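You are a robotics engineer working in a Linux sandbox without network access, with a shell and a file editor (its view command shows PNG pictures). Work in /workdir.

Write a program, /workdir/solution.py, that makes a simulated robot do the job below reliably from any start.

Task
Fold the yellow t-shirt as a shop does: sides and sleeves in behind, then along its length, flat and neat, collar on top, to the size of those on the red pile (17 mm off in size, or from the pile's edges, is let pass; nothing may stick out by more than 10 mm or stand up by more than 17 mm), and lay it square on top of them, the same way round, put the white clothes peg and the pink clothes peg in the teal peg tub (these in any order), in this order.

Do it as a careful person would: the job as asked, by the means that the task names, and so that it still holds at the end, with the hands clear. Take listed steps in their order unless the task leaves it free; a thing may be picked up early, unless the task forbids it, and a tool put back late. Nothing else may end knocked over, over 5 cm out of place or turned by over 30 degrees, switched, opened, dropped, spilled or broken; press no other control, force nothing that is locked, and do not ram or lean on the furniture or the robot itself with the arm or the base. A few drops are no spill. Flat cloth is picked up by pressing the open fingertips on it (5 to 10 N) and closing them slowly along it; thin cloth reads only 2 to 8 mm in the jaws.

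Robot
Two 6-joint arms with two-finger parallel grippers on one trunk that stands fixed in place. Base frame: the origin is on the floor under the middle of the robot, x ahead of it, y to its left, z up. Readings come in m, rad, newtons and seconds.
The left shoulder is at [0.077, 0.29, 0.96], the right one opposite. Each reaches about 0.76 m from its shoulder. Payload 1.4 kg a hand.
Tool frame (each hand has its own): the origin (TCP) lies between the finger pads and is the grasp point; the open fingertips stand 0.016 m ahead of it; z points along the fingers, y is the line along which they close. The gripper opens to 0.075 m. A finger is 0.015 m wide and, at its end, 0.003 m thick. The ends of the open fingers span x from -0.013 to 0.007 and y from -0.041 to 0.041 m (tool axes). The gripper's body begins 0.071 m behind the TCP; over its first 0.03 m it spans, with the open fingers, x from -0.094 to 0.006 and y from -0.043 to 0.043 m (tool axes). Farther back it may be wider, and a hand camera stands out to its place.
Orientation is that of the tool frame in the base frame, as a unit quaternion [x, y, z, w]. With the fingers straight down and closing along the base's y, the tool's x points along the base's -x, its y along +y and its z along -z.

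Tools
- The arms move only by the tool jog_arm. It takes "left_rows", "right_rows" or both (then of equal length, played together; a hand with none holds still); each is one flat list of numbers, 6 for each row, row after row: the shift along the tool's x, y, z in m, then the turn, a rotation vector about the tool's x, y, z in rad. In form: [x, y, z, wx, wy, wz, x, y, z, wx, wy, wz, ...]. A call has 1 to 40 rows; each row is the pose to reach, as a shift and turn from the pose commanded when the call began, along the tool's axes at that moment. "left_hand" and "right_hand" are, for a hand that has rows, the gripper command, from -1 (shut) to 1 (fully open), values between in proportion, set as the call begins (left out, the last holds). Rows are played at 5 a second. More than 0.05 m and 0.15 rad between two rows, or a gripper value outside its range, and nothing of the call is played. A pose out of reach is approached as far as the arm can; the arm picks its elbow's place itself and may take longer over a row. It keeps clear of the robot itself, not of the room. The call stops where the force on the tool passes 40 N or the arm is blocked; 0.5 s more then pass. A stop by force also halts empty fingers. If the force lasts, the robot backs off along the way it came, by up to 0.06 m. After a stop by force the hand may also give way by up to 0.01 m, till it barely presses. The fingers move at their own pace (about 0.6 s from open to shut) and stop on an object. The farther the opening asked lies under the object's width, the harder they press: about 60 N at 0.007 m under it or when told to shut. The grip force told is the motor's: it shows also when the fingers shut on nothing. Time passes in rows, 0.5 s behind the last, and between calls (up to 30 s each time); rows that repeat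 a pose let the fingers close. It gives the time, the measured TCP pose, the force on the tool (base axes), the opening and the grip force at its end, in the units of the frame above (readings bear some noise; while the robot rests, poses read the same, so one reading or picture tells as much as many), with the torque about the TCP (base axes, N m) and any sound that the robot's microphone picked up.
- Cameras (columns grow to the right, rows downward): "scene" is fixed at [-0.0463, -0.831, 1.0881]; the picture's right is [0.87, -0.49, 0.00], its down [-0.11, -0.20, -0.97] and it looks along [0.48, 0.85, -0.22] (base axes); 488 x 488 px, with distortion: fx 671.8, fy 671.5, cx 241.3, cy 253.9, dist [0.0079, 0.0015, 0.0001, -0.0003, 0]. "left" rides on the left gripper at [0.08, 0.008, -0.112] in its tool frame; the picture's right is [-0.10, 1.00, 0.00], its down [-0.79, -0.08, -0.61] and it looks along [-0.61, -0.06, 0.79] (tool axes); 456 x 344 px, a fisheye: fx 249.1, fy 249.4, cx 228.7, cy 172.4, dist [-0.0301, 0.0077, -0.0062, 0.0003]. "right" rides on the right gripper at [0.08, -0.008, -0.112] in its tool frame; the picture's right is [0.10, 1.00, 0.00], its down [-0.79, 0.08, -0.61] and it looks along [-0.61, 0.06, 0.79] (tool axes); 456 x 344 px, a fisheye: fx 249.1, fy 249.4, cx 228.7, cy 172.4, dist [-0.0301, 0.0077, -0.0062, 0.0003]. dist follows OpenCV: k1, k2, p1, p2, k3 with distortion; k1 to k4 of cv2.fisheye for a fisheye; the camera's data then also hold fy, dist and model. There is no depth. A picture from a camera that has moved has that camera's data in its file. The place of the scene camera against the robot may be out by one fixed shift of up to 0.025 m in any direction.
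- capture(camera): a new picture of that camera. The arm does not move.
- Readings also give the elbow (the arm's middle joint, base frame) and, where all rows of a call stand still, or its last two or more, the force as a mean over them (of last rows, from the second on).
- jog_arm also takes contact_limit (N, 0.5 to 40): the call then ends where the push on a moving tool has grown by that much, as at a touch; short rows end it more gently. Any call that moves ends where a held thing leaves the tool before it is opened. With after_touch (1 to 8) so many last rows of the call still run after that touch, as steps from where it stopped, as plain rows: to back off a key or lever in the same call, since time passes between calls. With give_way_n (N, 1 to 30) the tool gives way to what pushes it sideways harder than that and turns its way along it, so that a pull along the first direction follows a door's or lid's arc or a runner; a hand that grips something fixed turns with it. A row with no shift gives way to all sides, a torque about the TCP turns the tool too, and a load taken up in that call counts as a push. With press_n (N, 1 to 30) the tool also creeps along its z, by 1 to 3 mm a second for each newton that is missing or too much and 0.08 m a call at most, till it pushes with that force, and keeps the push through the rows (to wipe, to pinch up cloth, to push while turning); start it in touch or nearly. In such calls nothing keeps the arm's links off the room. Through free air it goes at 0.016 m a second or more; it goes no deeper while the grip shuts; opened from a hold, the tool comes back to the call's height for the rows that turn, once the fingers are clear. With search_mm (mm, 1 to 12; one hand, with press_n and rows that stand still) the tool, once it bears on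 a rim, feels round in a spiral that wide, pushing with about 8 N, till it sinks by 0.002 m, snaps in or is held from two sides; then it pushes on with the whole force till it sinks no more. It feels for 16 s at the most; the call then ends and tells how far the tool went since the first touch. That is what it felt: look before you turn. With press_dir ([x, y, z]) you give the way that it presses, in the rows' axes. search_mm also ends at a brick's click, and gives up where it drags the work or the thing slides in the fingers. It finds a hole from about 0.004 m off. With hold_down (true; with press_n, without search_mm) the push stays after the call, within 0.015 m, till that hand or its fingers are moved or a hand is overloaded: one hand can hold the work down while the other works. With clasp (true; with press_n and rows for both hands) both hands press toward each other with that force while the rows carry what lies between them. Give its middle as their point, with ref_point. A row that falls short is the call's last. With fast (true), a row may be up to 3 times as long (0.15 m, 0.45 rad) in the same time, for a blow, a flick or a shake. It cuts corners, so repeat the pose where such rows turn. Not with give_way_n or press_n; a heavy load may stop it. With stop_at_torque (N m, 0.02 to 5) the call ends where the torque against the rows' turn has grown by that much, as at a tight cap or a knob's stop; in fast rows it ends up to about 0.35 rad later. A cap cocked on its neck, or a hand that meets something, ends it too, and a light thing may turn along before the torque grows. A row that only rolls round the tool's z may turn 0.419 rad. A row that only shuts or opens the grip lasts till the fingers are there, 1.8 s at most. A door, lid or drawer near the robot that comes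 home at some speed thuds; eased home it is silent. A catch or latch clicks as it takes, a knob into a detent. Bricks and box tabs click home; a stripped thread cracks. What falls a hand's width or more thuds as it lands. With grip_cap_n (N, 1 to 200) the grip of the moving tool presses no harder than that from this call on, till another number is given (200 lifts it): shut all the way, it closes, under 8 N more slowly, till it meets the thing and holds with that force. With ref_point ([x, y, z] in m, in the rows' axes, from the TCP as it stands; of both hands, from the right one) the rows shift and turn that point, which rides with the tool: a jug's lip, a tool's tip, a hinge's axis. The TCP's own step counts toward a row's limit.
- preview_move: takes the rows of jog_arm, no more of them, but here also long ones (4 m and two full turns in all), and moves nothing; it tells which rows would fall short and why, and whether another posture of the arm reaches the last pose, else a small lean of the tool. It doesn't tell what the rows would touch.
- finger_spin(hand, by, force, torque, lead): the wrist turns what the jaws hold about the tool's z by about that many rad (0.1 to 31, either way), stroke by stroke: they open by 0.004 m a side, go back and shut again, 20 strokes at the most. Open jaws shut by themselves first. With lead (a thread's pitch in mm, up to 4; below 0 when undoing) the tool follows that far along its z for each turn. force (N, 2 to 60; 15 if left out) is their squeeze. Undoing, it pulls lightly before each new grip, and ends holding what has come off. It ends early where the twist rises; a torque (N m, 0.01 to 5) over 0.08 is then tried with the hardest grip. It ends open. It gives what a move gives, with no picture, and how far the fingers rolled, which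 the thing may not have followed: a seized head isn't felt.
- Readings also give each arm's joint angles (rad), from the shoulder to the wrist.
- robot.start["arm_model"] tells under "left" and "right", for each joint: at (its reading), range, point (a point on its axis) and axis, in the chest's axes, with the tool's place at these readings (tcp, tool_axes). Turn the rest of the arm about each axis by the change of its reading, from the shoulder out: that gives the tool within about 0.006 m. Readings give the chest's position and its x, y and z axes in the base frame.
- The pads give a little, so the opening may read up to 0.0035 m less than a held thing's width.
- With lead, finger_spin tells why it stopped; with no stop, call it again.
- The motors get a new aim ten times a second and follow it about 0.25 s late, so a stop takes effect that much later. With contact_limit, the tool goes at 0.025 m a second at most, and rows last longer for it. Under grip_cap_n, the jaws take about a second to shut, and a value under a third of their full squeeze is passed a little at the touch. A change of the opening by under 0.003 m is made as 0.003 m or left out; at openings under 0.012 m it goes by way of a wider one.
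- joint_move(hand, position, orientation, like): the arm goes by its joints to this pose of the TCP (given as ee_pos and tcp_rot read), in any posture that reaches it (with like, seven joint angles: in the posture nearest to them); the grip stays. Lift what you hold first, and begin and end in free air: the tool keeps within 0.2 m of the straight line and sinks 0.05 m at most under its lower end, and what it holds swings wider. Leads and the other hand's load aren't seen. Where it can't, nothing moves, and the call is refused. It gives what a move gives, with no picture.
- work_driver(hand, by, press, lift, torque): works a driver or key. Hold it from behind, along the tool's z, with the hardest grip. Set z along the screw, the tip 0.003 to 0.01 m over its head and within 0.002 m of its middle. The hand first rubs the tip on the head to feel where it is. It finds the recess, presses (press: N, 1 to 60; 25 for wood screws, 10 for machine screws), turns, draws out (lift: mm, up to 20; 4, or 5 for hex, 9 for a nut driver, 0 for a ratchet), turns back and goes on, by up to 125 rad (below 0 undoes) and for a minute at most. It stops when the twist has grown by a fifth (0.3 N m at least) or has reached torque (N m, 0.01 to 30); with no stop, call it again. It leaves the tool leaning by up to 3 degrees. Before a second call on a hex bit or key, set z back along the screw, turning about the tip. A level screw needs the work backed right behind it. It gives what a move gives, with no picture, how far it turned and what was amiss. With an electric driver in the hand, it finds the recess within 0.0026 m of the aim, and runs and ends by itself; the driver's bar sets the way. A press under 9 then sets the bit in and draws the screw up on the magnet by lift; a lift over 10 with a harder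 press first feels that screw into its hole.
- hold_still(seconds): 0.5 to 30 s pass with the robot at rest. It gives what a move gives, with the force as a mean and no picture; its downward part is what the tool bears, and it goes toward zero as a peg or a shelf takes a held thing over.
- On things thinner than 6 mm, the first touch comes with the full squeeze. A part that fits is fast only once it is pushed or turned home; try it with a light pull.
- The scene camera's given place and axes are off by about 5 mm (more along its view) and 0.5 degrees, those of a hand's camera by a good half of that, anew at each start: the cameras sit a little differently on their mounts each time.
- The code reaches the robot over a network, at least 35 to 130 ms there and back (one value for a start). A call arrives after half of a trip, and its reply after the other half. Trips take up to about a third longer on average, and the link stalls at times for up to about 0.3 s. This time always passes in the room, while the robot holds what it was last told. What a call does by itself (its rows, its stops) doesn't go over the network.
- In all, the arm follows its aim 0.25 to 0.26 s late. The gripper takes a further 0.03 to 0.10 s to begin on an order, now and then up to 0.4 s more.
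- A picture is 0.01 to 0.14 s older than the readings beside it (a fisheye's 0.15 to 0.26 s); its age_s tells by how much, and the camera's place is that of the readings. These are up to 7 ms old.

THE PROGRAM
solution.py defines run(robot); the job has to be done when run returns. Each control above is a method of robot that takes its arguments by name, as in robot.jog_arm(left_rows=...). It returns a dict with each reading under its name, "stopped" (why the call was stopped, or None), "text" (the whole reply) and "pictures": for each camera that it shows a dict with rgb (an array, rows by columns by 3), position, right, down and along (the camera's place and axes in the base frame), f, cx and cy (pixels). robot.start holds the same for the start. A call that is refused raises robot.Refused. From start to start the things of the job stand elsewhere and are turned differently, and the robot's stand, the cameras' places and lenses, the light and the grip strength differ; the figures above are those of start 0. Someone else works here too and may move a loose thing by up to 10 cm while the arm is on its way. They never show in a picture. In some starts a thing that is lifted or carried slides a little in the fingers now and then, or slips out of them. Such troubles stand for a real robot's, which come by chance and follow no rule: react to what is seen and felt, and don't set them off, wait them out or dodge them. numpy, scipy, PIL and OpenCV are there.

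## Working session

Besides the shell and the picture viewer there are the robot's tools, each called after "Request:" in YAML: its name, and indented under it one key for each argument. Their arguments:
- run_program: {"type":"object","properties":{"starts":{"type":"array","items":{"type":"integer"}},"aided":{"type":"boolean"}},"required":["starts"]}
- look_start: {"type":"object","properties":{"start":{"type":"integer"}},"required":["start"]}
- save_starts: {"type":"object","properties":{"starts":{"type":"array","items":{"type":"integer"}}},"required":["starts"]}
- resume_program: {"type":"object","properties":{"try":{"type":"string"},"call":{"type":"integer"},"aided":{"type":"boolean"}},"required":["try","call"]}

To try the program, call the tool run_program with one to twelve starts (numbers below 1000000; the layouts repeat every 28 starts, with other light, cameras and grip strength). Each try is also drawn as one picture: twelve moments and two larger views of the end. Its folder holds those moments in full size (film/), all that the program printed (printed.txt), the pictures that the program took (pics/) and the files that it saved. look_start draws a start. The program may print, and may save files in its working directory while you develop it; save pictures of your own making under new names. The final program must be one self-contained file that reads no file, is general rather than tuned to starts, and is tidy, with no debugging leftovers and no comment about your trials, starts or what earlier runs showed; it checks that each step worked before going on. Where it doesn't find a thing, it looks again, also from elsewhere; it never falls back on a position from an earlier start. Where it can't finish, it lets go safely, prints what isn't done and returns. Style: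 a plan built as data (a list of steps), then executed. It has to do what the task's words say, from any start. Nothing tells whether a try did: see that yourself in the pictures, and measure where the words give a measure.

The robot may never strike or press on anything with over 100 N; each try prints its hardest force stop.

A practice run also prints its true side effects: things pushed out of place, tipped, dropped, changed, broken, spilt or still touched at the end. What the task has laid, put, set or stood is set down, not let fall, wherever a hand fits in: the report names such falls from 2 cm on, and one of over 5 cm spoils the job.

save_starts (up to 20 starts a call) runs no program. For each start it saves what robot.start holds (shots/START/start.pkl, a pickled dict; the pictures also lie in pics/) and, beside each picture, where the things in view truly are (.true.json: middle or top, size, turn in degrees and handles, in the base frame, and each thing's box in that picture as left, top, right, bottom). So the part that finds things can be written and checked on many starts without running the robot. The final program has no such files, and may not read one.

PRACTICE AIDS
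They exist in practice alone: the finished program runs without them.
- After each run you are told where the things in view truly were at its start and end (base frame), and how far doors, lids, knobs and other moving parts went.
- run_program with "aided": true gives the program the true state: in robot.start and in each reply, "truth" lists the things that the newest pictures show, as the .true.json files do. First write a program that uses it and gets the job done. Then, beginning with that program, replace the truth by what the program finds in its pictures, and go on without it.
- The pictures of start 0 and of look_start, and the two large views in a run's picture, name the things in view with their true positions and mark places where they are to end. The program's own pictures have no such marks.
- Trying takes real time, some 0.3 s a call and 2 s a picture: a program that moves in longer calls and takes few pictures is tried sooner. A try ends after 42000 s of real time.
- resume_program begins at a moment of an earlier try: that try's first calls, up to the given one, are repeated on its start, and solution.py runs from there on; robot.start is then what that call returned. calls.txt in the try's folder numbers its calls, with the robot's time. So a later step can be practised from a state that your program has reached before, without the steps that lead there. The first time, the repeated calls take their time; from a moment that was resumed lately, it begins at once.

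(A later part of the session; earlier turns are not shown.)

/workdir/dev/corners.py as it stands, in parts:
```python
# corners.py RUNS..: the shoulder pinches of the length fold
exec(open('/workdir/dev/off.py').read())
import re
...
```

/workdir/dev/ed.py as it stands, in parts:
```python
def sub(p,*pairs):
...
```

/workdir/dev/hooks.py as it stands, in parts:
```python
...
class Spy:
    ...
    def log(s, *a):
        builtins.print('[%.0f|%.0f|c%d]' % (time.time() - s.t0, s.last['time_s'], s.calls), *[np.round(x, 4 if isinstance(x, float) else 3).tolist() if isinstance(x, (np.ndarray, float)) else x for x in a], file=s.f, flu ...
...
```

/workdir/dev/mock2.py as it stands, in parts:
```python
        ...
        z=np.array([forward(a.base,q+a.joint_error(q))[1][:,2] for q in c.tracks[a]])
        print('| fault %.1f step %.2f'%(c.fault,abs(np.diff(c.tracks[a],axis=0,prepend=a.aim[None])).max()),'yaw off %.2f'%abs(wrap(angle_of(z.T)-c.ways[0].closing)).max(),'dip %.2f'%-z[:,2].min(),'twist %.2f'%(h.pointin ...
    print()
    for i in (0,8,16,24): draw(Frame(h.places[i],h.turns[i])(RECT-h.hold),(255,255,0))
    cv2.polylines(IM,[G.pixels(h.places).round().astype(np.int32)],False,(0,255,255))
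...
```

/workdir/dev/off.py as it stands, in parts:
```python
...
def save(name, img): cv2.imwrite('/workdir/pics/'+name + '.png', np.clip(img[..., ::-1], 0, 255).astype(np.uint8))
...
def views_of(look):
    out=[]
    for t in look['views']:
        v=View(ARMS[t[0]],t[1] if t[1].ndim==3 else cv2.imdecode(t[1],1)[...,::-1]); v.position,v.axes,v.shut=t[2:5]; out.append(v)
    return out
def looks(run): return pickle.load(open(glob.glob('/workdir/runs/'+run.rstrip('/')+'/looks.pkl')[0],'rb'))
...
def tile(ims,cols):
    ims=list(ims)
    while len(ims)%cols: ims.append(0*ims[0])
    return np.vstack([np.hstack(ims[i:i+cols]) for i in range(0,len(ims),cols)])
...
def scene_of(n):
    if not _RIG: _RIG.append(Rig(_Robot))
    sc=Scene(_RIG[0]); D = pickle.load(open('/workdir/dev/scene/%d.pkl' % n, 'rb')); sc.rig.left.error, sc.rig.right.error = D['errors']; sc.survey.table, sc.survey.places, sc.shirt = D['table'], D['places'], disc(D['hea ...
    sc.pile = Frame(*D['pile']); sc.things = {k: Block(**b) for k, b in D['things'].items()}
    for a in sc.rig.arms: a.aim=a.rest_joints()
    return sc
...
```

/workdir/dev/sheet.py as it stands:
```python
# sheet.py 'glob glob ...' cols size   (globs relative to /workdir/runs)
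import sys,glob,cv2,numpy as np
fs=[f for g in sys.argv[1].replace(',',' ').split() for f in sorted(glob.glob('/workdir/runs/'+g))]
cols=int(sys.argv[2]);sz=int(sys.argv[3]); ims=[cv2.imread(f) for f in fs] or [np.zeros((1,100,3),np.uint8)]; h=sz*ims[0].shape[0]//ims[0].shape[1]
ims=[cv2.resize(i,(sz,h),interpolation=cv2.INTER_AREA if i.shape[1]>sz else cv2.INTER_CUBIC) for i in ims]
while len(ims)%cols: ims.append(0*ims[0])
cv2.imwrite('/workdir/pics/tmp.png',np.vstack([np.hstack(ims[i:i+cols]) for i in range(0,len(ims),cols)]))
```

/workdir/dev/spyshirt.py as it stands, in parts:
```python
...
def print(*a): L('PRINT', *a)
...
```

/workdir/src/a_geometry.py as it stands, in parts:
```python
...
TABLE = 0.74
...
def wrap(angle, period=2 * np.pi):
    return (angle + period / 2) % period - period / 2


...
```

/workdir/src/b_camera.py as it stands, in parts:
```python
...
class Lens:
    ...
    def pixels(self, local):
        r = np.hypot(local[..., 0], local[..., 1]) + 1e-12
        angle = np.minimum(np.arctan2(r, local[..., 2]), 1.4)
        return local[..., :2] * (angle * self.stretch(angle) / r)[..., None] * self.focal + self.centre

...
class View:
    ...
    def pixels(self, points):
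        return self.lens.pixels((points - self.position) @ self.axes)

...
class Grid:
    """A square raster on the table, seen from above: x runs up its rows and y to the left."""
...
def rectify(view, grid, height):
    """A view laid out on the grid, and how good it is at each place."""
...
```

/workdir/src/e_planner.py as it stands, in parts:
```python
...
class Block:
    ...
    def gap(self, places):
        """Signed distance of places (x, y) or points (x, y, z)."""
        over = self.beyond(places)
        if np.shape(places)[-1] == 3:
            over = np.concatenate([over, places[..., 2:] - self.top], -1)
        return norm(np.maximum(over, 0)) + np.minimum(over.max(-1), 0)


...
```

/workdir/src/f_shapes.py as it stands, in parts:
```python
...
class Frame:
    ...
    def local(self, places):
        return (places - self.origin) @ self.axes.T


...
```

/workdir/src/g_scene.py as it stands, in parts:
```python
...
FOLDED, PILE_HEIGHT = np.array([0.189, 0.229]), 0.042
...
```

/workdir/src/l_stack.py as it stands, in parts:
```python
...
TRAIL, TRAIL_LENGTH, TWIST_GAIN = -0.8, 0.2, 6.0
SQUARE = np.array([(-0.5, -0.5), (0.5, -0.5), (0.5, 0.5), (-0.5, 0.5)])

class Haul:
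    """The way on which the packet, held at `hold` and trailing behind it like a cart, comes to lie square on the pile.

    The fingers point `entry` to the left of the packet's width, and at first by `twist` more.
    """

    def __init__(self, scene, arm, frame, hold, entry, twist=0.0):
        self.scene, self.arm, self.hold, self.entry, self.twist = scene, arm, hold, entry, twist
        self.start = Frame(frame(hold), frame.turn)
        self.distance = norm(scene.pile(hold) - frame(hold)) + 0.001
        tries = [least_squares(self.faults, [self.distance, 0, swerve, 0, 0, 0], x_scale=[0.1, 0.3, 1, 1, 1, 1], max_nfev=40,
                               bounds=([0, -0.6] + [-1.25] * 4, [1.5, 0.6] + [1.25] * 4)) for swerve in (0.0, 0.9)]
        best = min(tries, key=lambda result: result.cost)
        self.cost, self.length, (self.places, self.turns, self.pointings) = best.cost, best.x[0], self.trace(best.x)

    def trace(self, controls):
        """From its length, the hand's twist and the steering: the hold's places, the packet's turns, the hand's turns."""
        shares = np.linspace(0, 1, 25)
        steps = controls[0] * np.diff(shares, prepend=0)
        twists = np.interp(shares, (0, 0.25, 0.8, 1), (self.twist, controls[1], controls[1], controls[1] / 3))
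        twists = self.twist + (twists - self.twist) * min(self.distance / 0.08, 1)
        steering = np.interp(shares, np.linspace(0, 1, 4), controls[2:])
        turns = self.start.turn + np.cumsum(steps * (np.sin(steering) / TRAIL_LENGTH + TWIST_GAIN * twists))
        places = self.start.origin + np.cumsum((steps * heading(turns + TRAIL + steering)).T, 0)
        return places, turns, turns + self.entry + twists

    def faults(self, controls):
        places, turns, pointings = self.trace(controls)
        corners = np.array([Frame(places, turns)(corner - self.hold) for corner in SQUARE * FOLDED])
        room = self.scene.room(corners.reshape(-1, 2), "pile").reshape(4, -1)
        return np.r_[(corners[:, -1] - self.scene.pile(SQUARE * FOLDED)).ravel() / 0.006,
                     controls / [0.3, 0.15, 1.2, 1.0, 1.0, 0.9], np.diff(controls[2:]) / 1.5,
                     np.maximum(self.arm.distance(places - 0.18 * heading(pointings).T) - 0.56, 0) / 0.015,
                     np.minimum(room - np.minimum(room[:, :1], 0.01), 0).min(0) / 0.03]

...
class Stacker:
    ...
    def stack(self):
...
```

```bash
cd /workdir && ls dev/scene | tr '\n' ' '; cat dev/ed.py; python3 - <<'E'
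import re,glob,pickle,numpy as np
for r in glob.glob('/workdir/runs/04[67]_*'):
    t=open(r+'/log.txt').read(); m=re.search(r'STEP lay it on the pile\n.*\n.*packet \[.*?\] (\[.*?\]) (\S+)',t)
    if m: n=int(r.split('start')[1]); pickle.dump((np.array(eval(m[1])),float(m[2])),open('/workdir/dev/scene/p%d.pk'%n,'wb')); print(n,end=' ')
E
python3 dev/mock2.py 112 114 128 141 142 143 144 146 147 151 | cut -c1-200
```

```text
0.pkl 1.pkl 100.pkl 104.pkl 11.pkl 111.pkl 112.pkl 113.pkl 114.pkl 117.pkl 118.pkl 119.pkl 12.pkl 123.pkl 127.pkl 128.pkl 13.pkl 130.pkl 131.pkl 136.pkl 14.pkl 140.pkl 141.pkl 142.pkl 143.pkl 144.pkl 146.pkl 147.pkl 148.pkl 149.pkl 15.pkl 150.pkl 151.pkl 153.pkl 16.pkl 17.pkl 18.pkl 19.pkl 2.pkl 20.pkl 21.pkl 22.pkl 24.pkl 25.pkl 26.pkl 29.pkl 3.pkl 31.pkl 32.pkl 35.pkl 37.pkl 38.pkl 39.pkl 4.pkl 40.pkl 42.pkl 47.pkl 48.pkl 49.pkl 5.pkl 50.pkl 51.pkl 52.pkl 53.pkl 54.pkl 55.pkl 56.pkl 57.pkl 59.pkl 6.pkl 60.pkl 62.pkl 64.pkl 66.pkl 67.pkl 68.pkl 69.pkl 72.pkl 76.pkl 8.pkl 84.pkl 85.pkl 87.pkl 88.pkl 90.pkl 92.pkl 94.pkl 95.pkl 97.pkl p0.pk p1.pk p100.pk p11.pk p111.pk p113.pk p114.pk p12.pk p123.pk p13.pk p14.pk p15.pk p16.pk p17.pk p18.pk p2.pk p20.pk p29.pk p3.pk p31.pk p35.pk p37.pk p38.pk p39.pk p4.pk p42.pk p47.pk p49.pk p5.pk p50.pk p51.pk p53.pk p55.pk p56.pk p57.pk p59.pk p6.pk p60.pk p62.pk p64.pk p66.pk p67.pk p68.pk p69.pk p72.pk p76.pk p8.pk p84.pk p85.pk p90.pk p94.pk p95.pk def sub(p,*pairs):
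    import glob
    p=glob.glob('/workdir/'+p+'*')[0]; s=open(p).read()
    for a,b in zip(pairs[::2],pairs[1::2]):
        if isinstance(a,tuple): i=s.index(a[0]); j=s.index(a[1],i) if a[1] else len(s); s=s[:i]+b+s[j:]
        else:
            assert a in s,(p,a); s=s.replace(a,b)
    open(p,'w').write(s)
146 114 123 141 128 142 143 144 112 147 151 150 112 (0.43 0.28 2) -0.10/4 r1 0.5s | fault 0.9 step 0.07 yaw off 0.10 dip 0.42 twist -0.21 end [ 0. -0.] 0.00
114 (0.30 0.31 -6) -0.35/9 l2 0.7s | fault 1.1 step 0.17 yaw off 0.25 dip 0.42 twist -0.44 end [-0. -0.] 0.00
128 (0.33 0.31 -3) -0.10/17 r1 0.7s | fault 1.3 step 0.18 yaw off 0.06 dip 0.41 twist -0.60 end [-1. -8.] 0.04
141 (0.39 0.29 -6) 0.15/7 r1 0.7s | fault 1.3 step 0.16 yaw off 0.28 dip 0.46 twist -0.36 end [ 0. -0.] 0.00
142 (0.33 0.31 0) -0.35/9 l1 0.7s | fault 1.1 step 0.25 yaw off 0.24 dip 0.42 twist -0.45 end [-0. -0.] 0.00
143 (0.40 0.18 2) 0.15/4 r1 0.6s | fault 0.9 step 0.11 yaw off 0.16 dip 0.42 twist -0.21 end [-0. -0.] 0.00
144 (0.40 0.31 -4) 0.15/5 r1 0.6s | fault 1.0 step 0.11 yaw off 0.18 dip 0.42 twist -0.25 end [ 0. -0.] 0.00
146 (0.49 0.31 9) -0.35/14 r1 0.8s | fault 0.9 step 0.13 yaw off 0.09 dip 0.42 twist -0.25 end [ 0. -0.] 0.00
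147 (0.38 0.31 1) 0.15/6 r1 0.7s | fault 1.4 step 0.15 yaw off 0.24 dip 0.48 twist -0.26 end [ 0. -0.] 0.00
151 (0.33 0.36 4) -0.10/4 r1 0.6s | fault 0.9 step 0.13 yaw off 0.07 dip 0.42 twist -0.33 end [-0. -0.] 0.00
```

View /workdir/pics/tmp.png

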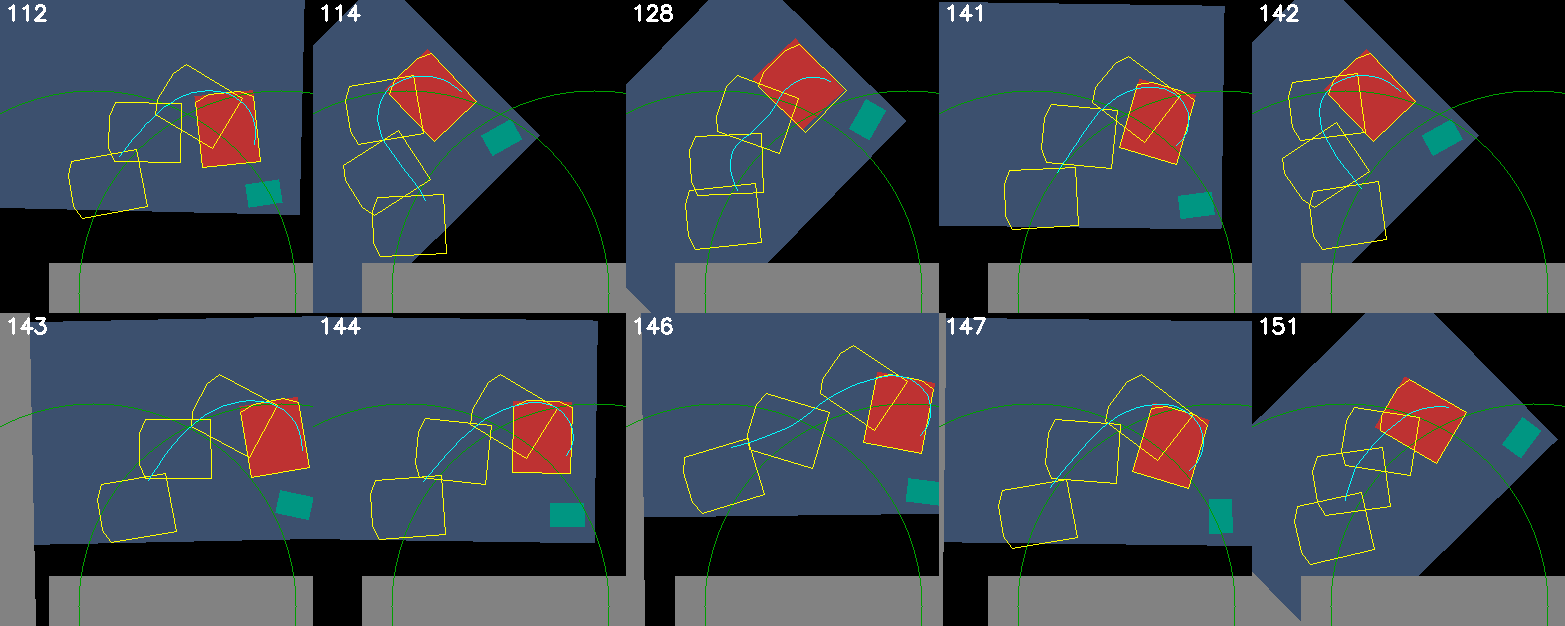

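```bash
cd /workdir && python3 - <<'E'
exec(open('dev/ed.py').read())
sub('src/l',
'SQUARE = np.array','BOARDING, BOARDING_LENGTH = np.array([-0.093, 0.1, 0.3]), 0.23\nSQUARE = np.array',
'''    The fingers point `entry` to the left of the packet's width, and at first by `twist` more.
''','''    It boards the pile corner over corner, for an edge that met the pile broadside would push it. The fingers point
    `entry` to the left of the packet's width, and at first by `twist` more.
''',
('        tries = [least_squares','        best = min'),'''        limits = np.array([1.5, 0.6, 0.6] + [1.35] * 5)
        tries = [least_squares(self.faults, [self.distance, 0, 0, swerve, 0, 0, 0, 0], x_scale=[0.1, 0.3, 0.3] + [1] * 5,
                               bounds=(np.r_[0, -limits[1:]], limits), max_nfev=40) for swerve in (0.0, 0.9)]
''',
'''the hand's twist and the steering''','''the hand's twists and the steering''',
'(0, 0.25, 0.8, 1), (self.twist, controls[1], controls[1], controls[1] / 3))','(0, 0.2, 0.5, 0.75, 1), (self.twist, *controls[[1, 1, 2]], controls[2] / 3))',
'np.linspace(0, 1, 4), controls[2:])','np.linspace(0, 1, 5), controls[3:])',
('        return np.r_[(corners[:, -1]','                     np.maximum(self.arm'),'''        poses = np.c_[pile.local(places), wrap(turns - pile.turn)]
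        boarding = [np.interp(controls[0] - BOARDING_LENGTH, np.linspace(0, controls[0], len(poses)), v) for v in poses.T]
        return np.r_[(corners[:, -1] - pile(SQUARE * FOLDED)).ravel() / 0.006,
                     (boarding - BOARDING) / [0.02, 0.02, 0.1] * (self.distance > 0.2),
                     controls / [0.3, 0.25, 0.2, 1.3, 1.2, 1.1, 1.0, 0.9], np.diff(controls[3:]) / 1.5,
''',
'''        places, turns, pointings = self.trace(controls)
''','''        pile, (places, turns, pointings) = self.scene.pile, self.trace(controls)
''')
sub('dev/mock2','for i in (0,8,16,24)','for i in (0,6,12,17,24)',"[12],'end'","[8],'len %.2f'%h.length,'end'")
E
python3 dev/mock2.py 112 114 128 141 142 143 144 146 147 151 123 150 15 18 16| cut -c1-200
```

```text
112 (0.43 0.28 2) -0.10/10 r1 0.9s | fault 3.8 step 0.44 yaw off 0.23 dip 0.46 twist -0.60 len 0.61 end [ 0. -0.] 0.00
114 (0.30 0.31 -6) -0.35/15 l2 1.3s | fault 1.3 step 0.15 yaw off 0.38 dip 0.44 twist -0.49 len 0.93 end [-0. -0.] 0.00
128 (0.33 0.31 -3) -0.35/20 l2 1.1s | fault 1.8 step 1.50 yaw off 0.55 dip 0.46 twist -0.45 len 0.71 end [-4. -0.] -0.04
141 (0.39 0.29 -6) -0.35/18 l1 0.9s | fault 0.9 step 0.13 yaw off 0.13 dip 0.42 twist -0.60 len 0.90 end [ 0. -1.] 0.00
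142 (0.33 0.31 0) -0.35/14 l1 1.2s | fault 1.0 step 0.15 yaw off 0.28 dip 0.42 twist -0.60 len 0.87 end [-1. -0.] 0.00
143 (0.40 0.18 2) 0.15/7 r1 0.9s | fault 0.9 step 0.13 yaw off 0.07 dip 0.42 twist -0.60 len 0.72 end [-0. -0.] 0.00
144 (0.40 0.31 -4) 0.15/15 r1 0.9s | fault 0.9 step 0.14 yaw off 0.08 dip 0.42 twist -0.60 len 0.67 end [ 0. -0.] -0.00
146 (0.49 0.31 9) -0.35/28 r1 1.2s | fault 1.1 step 0.15 yaw off 0.26 dip 0.41 twist -0.33 len 0.79 end [-0. -1.] 0.00
147 (0.38 0.31 1) -0.35/14 l1 1.5s | fault 0.9 step 0.14 yaw off 0.11 dip 0.42 twist -0.60 len 0.92 end [ 0. -0.] 0.00
151 (0.33 0.36 4) -0.10/4 r1 0.9s | fault 0.9 step 0.12 yaw off 0.08 dip 0.42 twist -0.50 len 0.49 end [-0. -0.] 0.00
123 (0.33 0.34 3) 0.15/5 r1 0.7s | fault 0.9 step 0.12 yaw off 0.08 dip 0.42 twist -0.59 len 0.48 end [-0. -0.] 0.00
150 (0.37 0.28 1) 0.15/5 r1 0.9s | fault 0.9 step 0.14 yaw off 0.06 dip 0.42 twist -0.41 len 0.70 end [-0. -0.] 0.00
15 (0.27 0.33 8) -0.35/13 l1 1.2s | fault 1.1 step 0.26 yaw off 0.23 dip 0.42 twist -0.51 len 1.05 end [-0. -0.] 0.00
18 (0.32 0.34 -3) -0.10/28 l1 0.8s | fault 0.9 step 0.23 yaw off 0.20 dip 0.41 twist -0.60 len 0.55 end [ 0. -0.] -0.00
16 (0.35 0.35 -1) 0.15/25 r1 0.7s | fault 1.1 step 0.15 yaw off 0.11 dip 0.42 twist -0.60 len 0.53 end [-0. -5.] 0.02
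```

View /workdir/pics/tmp.png

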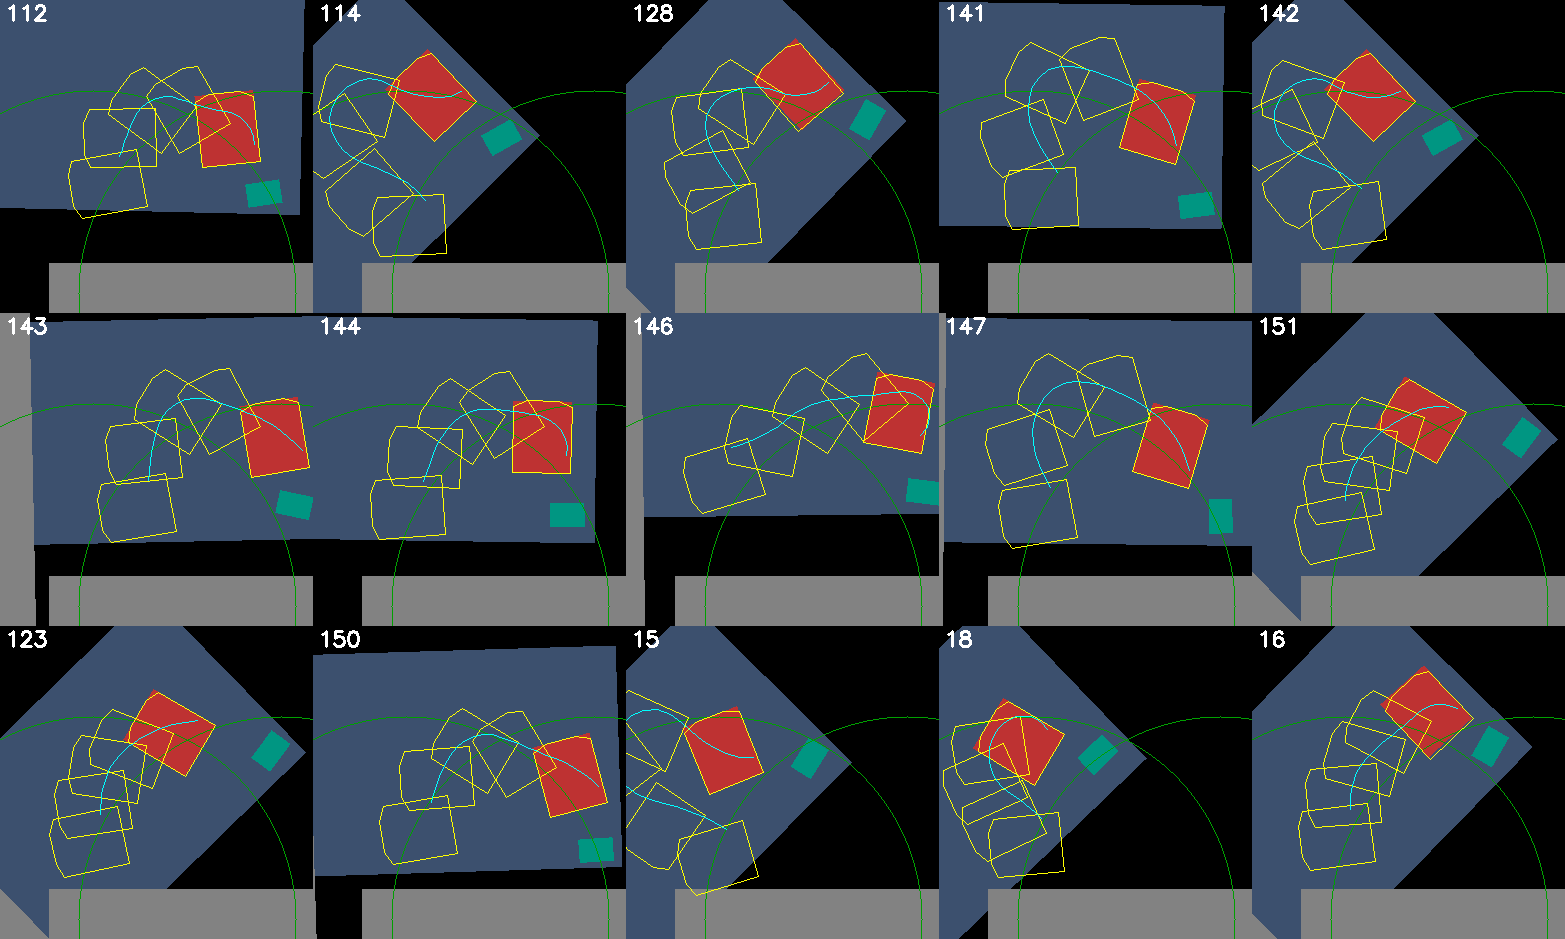

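```bash
cd /workdir && python3 - <<'E'
exec(open('dev/ed.py').read())
sub('src/l',
'np.array([-0.093, 0.1, 0.3]), 0.23','np.array([-0.093, 0.1, 0.5]), 0.24',
'[0.02, 0.02, 0.1]','[0.025, 0.025, 0.08]',
'''        poses = np.c_[''','''        early = np.minimum(block.gap(corners) - 0.01, 0).min(0) * np.clip(block.gap(places) / 0.03, 0, 1)
        poses = np.c_[''',
'''        pile, (places, turns, pointings) = self.scene.pile, self.trace(controls)
''','''        pile, block = self.scene.pile, self.scene.things["pile"]
        places, turns, pointings = self.trace(controls)
''','''* (self.distance > 0.2),
''','''* (self.distance > 0.2), early / 0.02,
''','for swerve in (0.0, 0.9)]','for swerve in (0.0, 1.0)]','[self.distance, 0, 0, swerve, 0, 0, 0, 0]','[self.distance * (1 + swerve / 2), 0, 0, swerve, 0, 0, 0, 0]')
E
python3 dev/mock2.py 112 114 128 141 142 143 144 146 147 151 123 150 15 18 16| cut -c1-200
```

```text
112 (0.43 0.28 2) -0.10/8 r1 1.0s | fault 3.8 step 0.44 yaw off 0.24 dip 0.46 twist -0.60 len 0.62 end [ 0. -0.] 0.00
114 (0.30 0.31 -6) -0.10/14 l1 1.6s | fault 1.3 step 0.15 yaw off 0.34 dip 0.44 twist -0.51 len 0.85 end [-0. -0.] 0.00
128 (0.33 0.31 -3) -0.10/25 r1 1.0s | fault 1.5 step 0.20 yaw off 0.09 dip 0.41 twist -0.60 len 0.55 end [-1. -7.] 0.02
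141 (0.39 0.29 -6) -0.35/15 l2 1.3s | fault 1.6 step 1.56 yaw off 0.20 dip 0.45 twist -0.60 len 0.84 end [ 0. -0.] 0.00
142 (0.33 0.31 0) -0.10/13 l1 1.5s | fault 1.2 step 0.14 yaw off 0.34 dip 0.43 twist -0.50 len 0.84 end [-0. -1.] 0.00
143 (0.40 0.18 2) 0.15/6 r1 1.0s | fault 0.9 step 0.11 yaw off 0.08 dip 0.42 twist -0.50 len 0.71 end [-0. -0.] 0.00
144 (0.40 0.31 -4) 0.15/13 r1 1.0s | fault 0.9 step 0.09 yaw off 0.08 dip 0.42 twist -0.60 len 0.68 end [ 0. -0.] 0.00
146 (0.49 0.31 9) -0.35/24 r1 1.5s | fault 1.1 step 0.16 yaw off 0.26 dip 0.41 twist -0.35 len 0.78 end [ 0. -1.] 0.00
147 (0.38 0.31 1) 0.15/19 r1 1.2s | fault 0.9 step 0.10 yaw off 0.10 dip 0.42 twist -0.60 len 0.74 end [ 0. -0.] -0.00
151 (0.33 0.36 4) -0.10/5 r1 0.9s | fault 0.9 step 0.12 yaw off 0.07 dip 0.42 twist -0.38 len 0.49 end [-0. -0.] 0.00
123 (0.33 0.34 3) -0.10/6 r1 0.9s | fault 0.9 step 0.11 yaw off 0.08 dip 0.42 twist -0.44 len 0.48 end [-0. -0.] 0.00
150 (0.37 0.28 1) 0.15/5 r1 1.1s | fault 0.9 step 0.12 yaw off 0.06 dip 0.42 twist -0.30 len 0.69 end [-0. -0.] 0.00
15 (0.27 0.33 8) -0.10/13 l1 1.6s | fault 1.4 step 0.21 yaw off 0.19 dip 0.47 twist -0.54 len 0.98 end [-0. -1.] 0.00
18 (0.32 0.34 -3) -0.10/24 l1 1.0s | fault 0.9 step 0.21 yaw off 0.20 dip 0.41 twist -0.60 len 0.51 end [ 0. -0.] -0.00
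16 (0.35 0.35 -1) 0.15/22 r1 0.9s | fault 1.1 step 0.15 yaw off 0.11 dip 0.42 twist -0.60 len 0.53 end [-1. -5.] 0.02
```

View /workdir/pics/tmp.png

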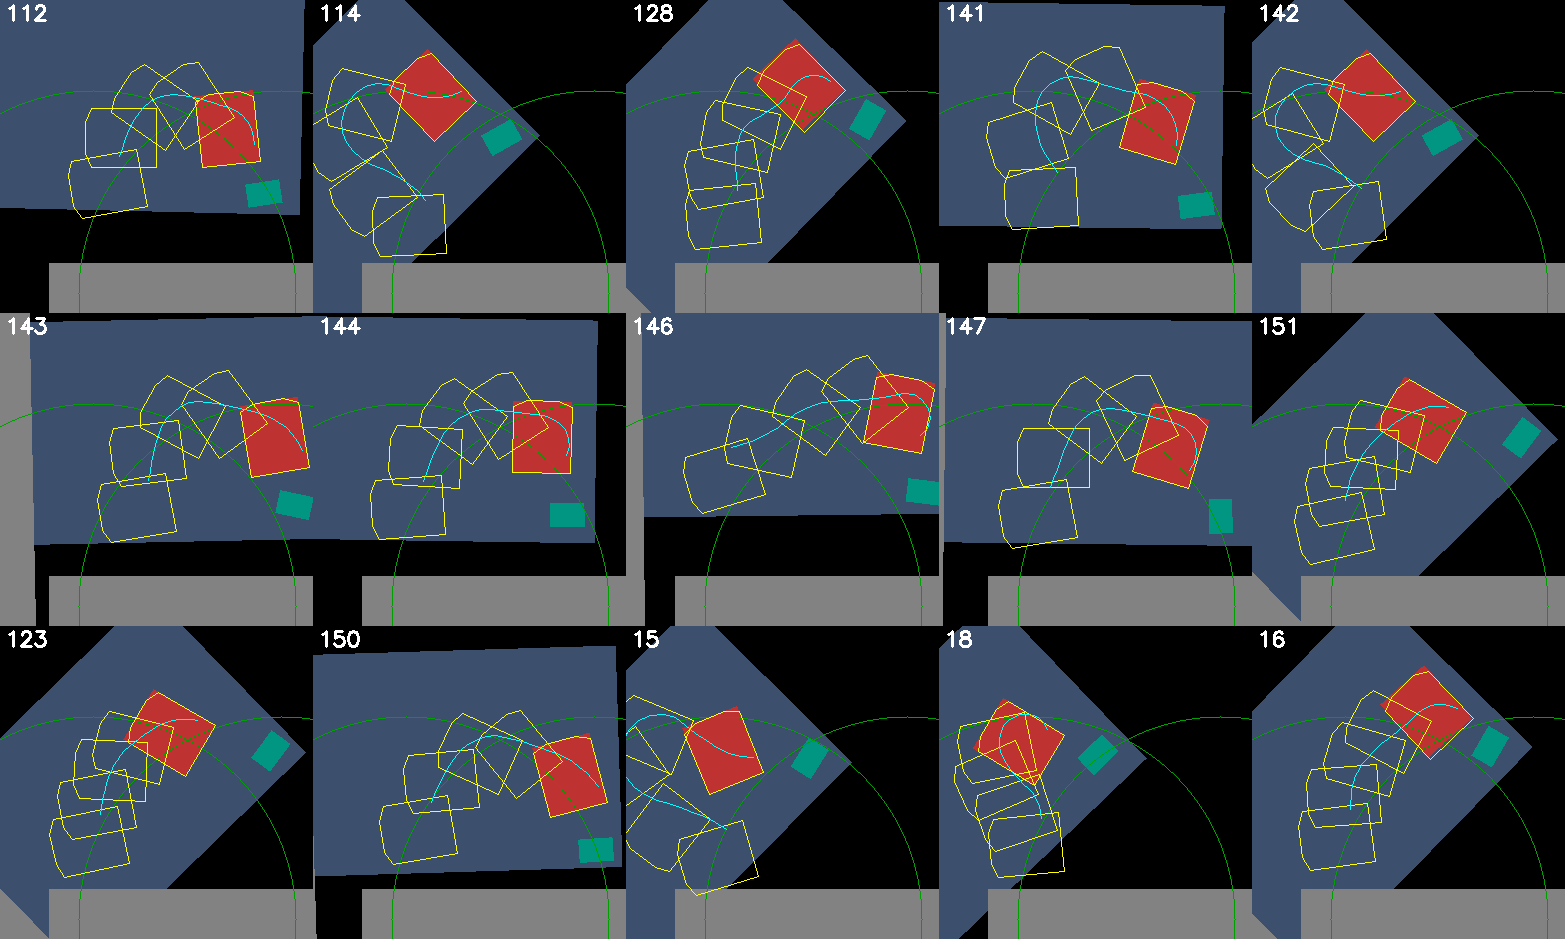

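```bash
cd /workdir && python3 dev/sheet.py '047_start142/look1[6-9].png 047_start142/look2*.png 047_start142/side1[6-9].png 047_start142/side2*.png' 5 330; sed -n '/STEP lay it on the pile/,$p' runs/047_start142/log.txt | grep -E 'seen|haul|RESULT|course|MOVED|follow|packet' | cut -d' ' -f2- | sed 's/, /,/g; s/  */ /g' | cut -c1-130
```

```text
 packet [0.191,0.224] [0.697,0.223] 5.455
 packet [0.204,0.233] [0.331,0.314] 6.285
 haul l -0.35 cost 8.6 from [-220,-194] 0.82 tw [-0.0,-0.48] expect [0,0] 0.002 end [74,-64] 0.002
 course l 54 314 1.1 
 haul l -0.34 cost 8.7 from [-220,-194] 0.82 tw [0.0,-0.48] expect [-52,54] 0.412 end [74,-64] 0.002
 MOVED folded red t-shirt [0.707,0.22,0.771] [0.708,0.21,0.771]
 follow True [7.6] [[-4.0,7.0,-10.0]]
False seen [-52,54] 0.412 hold [74,-64] hand [42,25] -0.418
 haul l -0.34 cost 1.8 from [42,25] 0.41 tw [-0.51,-0.2] expect [-19,31] 0.211 end [74,-65] 0.004
 MOVED folded red t-shirt [0.708,0.21,0.771] [0.706,0.2,0.771]
 follow True [7.6] [[-3.0,8.0,-5.0]]
False seen [-19,31] 0.211 hold [74,-64] hand [66,-17] -0.424
 haul l -0.34 cost 1.1 from [66,-17] 0.21 tw [-0.31,-0.15] expect [-8,13] 0.086 end [74,-65] 0.005
 follow True [7.6] [[-3.0,6.0,-9.0]]
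True seen [0,3] -0.066 hold [74,-43] hand [71,-45] -0.441
 haul l -0.34 cost 5.3 from [71,-45] -0.07 tw [-0.05,-0.05] expect [4,1] -0.056 end [75,-46] -0.056
 follow True [7.6] [[-3.0,4.0,-11.0]]
 packet [0.197,0.19] [0.711,0.237] 5.3967
 course l 60 90 0.3 
 follow True [3.3] [[0.0,4.0,2.0]]
```

View /workdir/pics/tmp.png

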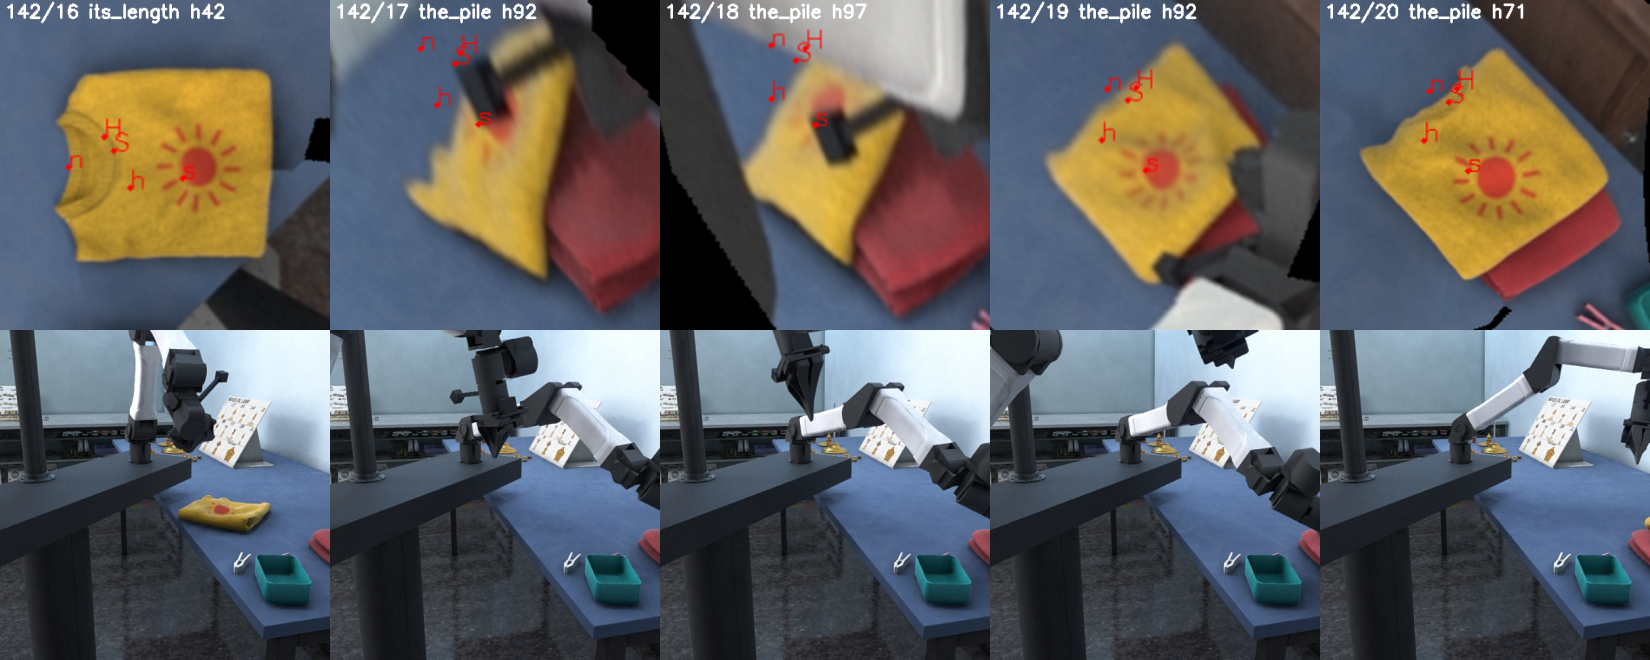

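```bash
cd /workdir && cat > /tmp/a.py <<'E'
exec(open('/workdir/dev/off.py').read())
import json
ims=[]
for s in (143,147,150,144):
    r='047_start%d'%s; sc=scene_of(s); P=sc.pile; best=[]
    for k in looks(r)[:10]:
        for v in views_of(k):
            g=Grid(P.origin,.13,.005); q=rectify(v,g,.04)[1]; best.append((np.log(q+.05).mean(),id(v),v))
    v=max(best)[2]; g=Grid(P.origin,.22,.0007); im=rectify(v,g,.036)[0].clip(0,255).astype(np.uint8); N=400
    u=np.linspace(-.14,.14,N); Q=np.stack(np.meshgrid(u,-u),-1); m=np.float32(g.pixels(P(Q))); im=cv2.remap(im,m[...,0],m[...,1],1); im=cv2.convertScaleAbs(im,alpha=1.6)
    px=lambda p:((np.array(p)*[1,-1]+.14)/.28*N).astype(np.int32); cv2.polylines(im,[px(SQUARE*FOLDED)],True,(255,255,255)); cv2.putText(im,str(np.r_[P.local(v.position[:2]),v.position[2]-TABLE].round(2)),(3,14),0,.5,(255,255,255)); ims.append(im)
save('tmp',tile(ims,4))
E
python3 /tmp/a.py; ls runs/047_start143/pics | wc -l; grep -h -A1 'STEP lay it' runs/04[67]*/log.txt | grep packet | awk '{print $3,$4}' | tr '\n' ' '
```

```text
298
[0.182, 0.226] [0.19, 0.22] [0.19, 0.222] [0.189, 0.224] [0.191, 0.223] [0.177, 0.226] [0.191, 0.224] [0.179, 0.22] [0.181, 0.225] [0.177, 0.222] [0.177, 0.217] [0.182, 0.222] [0.191, 0.22] 
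```

View /workdir/pics/tmp.png

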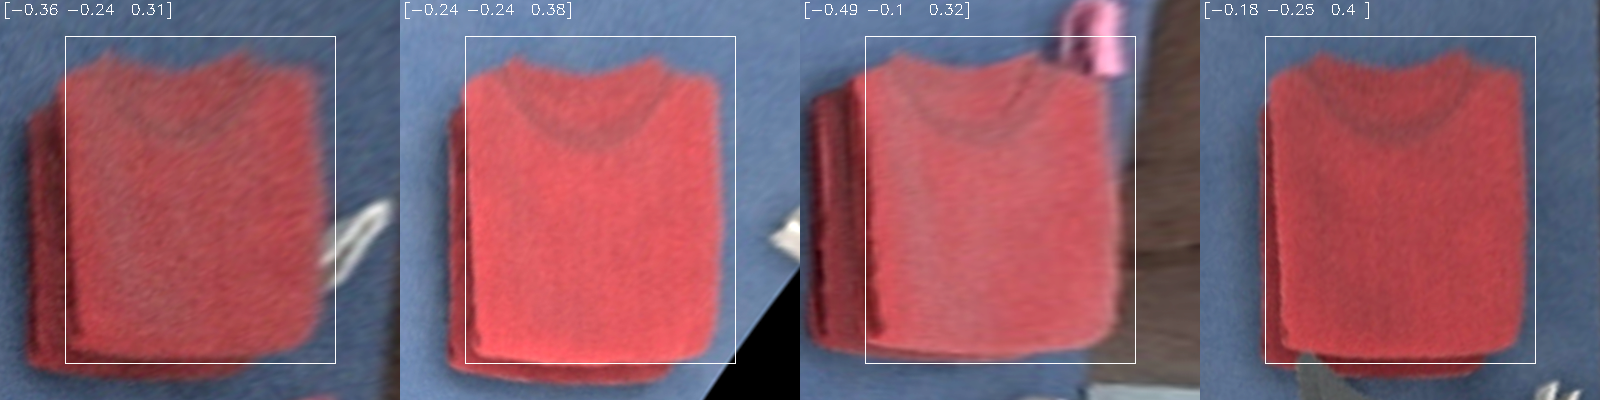

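```bash
cd /workdir && for s in 141 146 144; do echo == $s; sed -n '/RESULT/,$p' runs/047_start$s/log.txt | sed 's/, /,/g; s/  */ /g' | cut -c1-150 | head -22; done; python3 dev/sheet.py '047_start141/film/0[7-9]* 047_start141/film/1*' 5 330; ls runs/047_start141/film
```

```text
== 141
[1806|490|c322] RESULT [183,212] [14,-1] -0.018 over r,c,l,f [22,-8,-12,-5]
[1806|490|c322] PRINT lay it on the pile: the folded shirt does not lie square on the pile
[1806|490|c322] STEP spread the shirt
[1806|490|c322] pose [0.681,-0.029] 2.85 [0.0,0.33,0.0,0.37]
[1806|490|c322] try end [0.722,-0.079]
[1806|490|c322] try end [0.722,-0.079]
[1806|490|c322] try end [0.543,-0.013]
[1806|490|c322] try end [0.497,-0.154]
[1806|490|c322] try middle [0.613,-0.111]
[1808|490|c322] lay [0.412,-0.25] 4.8
[1811|496|c323] course r 57 91 0.1 
[1893|502|c328] pinch True [3.4] [[-13.0,-8.0,5.0]]
[1997|502|c328] MOVED teal peg tub [0.342,-0.218,0.76] [0.336,-0.235,0.76]
[2013|511|c329] MOVED teal peg tub [0.336,-0.235,0.76] [0.329,-0.25,0.76]
[2013|512|c330] follow True [3.1] [[-0.0,3.0,2.0]]
[2013|512|c330] open from [3.1]
[2040|523|c339] look 16 middle 0.039 [0.373,-0.107] h76
[2040|523|c339] pose [0.692,0.03] 2.14 [0.62,0.44,0.05,0.18]
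[2040|523|c339] try end [0.343,0.038]
[2042|523|c339] lay [0.338,-0.05] 4.4
[2045|528|c340] course l 58 53 0.2 
[2091|535|c345] pinch True [2.1] [[0.0,5.0,1.0]]
== 146
[2271|580|c375] RESULT [189,205] [25,26] -0.135 over r,c,l,f [33,19,-14,-26]
[2271|580|c375] PRINT lay it on the pile: the folded shirt does not lie square on the pile
[2271|580|c375] STEP spread the shirt
[2271|580|c375] pose [0.602,-0.309] 4.36 [0.0,0.0,0.3,0.35]
[2271|580|c375] try end [0.819,-0.302]
[2271|580|c375] try end [0.819,-0.302]
[2271|580|c375] try end [0.667,-0.195]
[2271|580|c375] try end [0.61,-0.367]
[2274|580|c375] lay [0.512,-0.325] 4.8
[2276|585|c376] course r 60 92 0.7 
[2297|588|c378] MOVED folded red t-shirt [0.666,-0.297,0.771] [0.668,-0.301,0.789]
[2335|592|c381] pinch True [3.4] [[6.0,-8.0,16.0]]
[2427|592|c381] MOVED folded red t-shirt [0.669,-0.298,0.785] [0.669,-0.292,0.771]
[2446|603|c383] follow True [2.9] [[1.0,2.0,-0.0]]
[2446|603|c383] open from [2.9]
[2469|611|c391] PRINT wall
== 144
[2210|594|c382] RESULT [199,220] [14,-2] 0.034 over r,c,l,f [22,2,7,-1]
[2210|594|c382] PRINT lay it on the pile: the folded shirt does not lie square on the pile
[2210|594|c382] STEP spread the shirt
[2210|594|c382] pose [0.727,-0.185] 1.65 [0.0,0.39,0.0,0.34]
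[2211|594|c382] try end [0.706,-0.167]
[2211|594|c382] try end [0.706,-0.167]
[2211|594|c382] try end [0.513,-0.067]
[2211|594|c382] try end [0.508,-0.209]
[2211|594|c382] try middle [0.606,-0.136]
[2213|594|c382] lay [0.3,0.35] 1.76
[2215|599|c383] course r 53 62 0.1 
[2299|606|c388] pinch True [5.4] [[-14.0,-4.0,1.0]]
[2408|614|c389] follow True [4.9] [[8.0,3.0,13.0]]
[2408|614|c389] open from [4.9]
[2441|626|c398] PRINT wall
00_0s.png
01_35s.png
02_60s.png
03_96s.png
04_122s.png
05_179s.png
06_226s.png
07_318s.png
08_398s.png
09_474s.png
10_517s.png
11_584s.png
```

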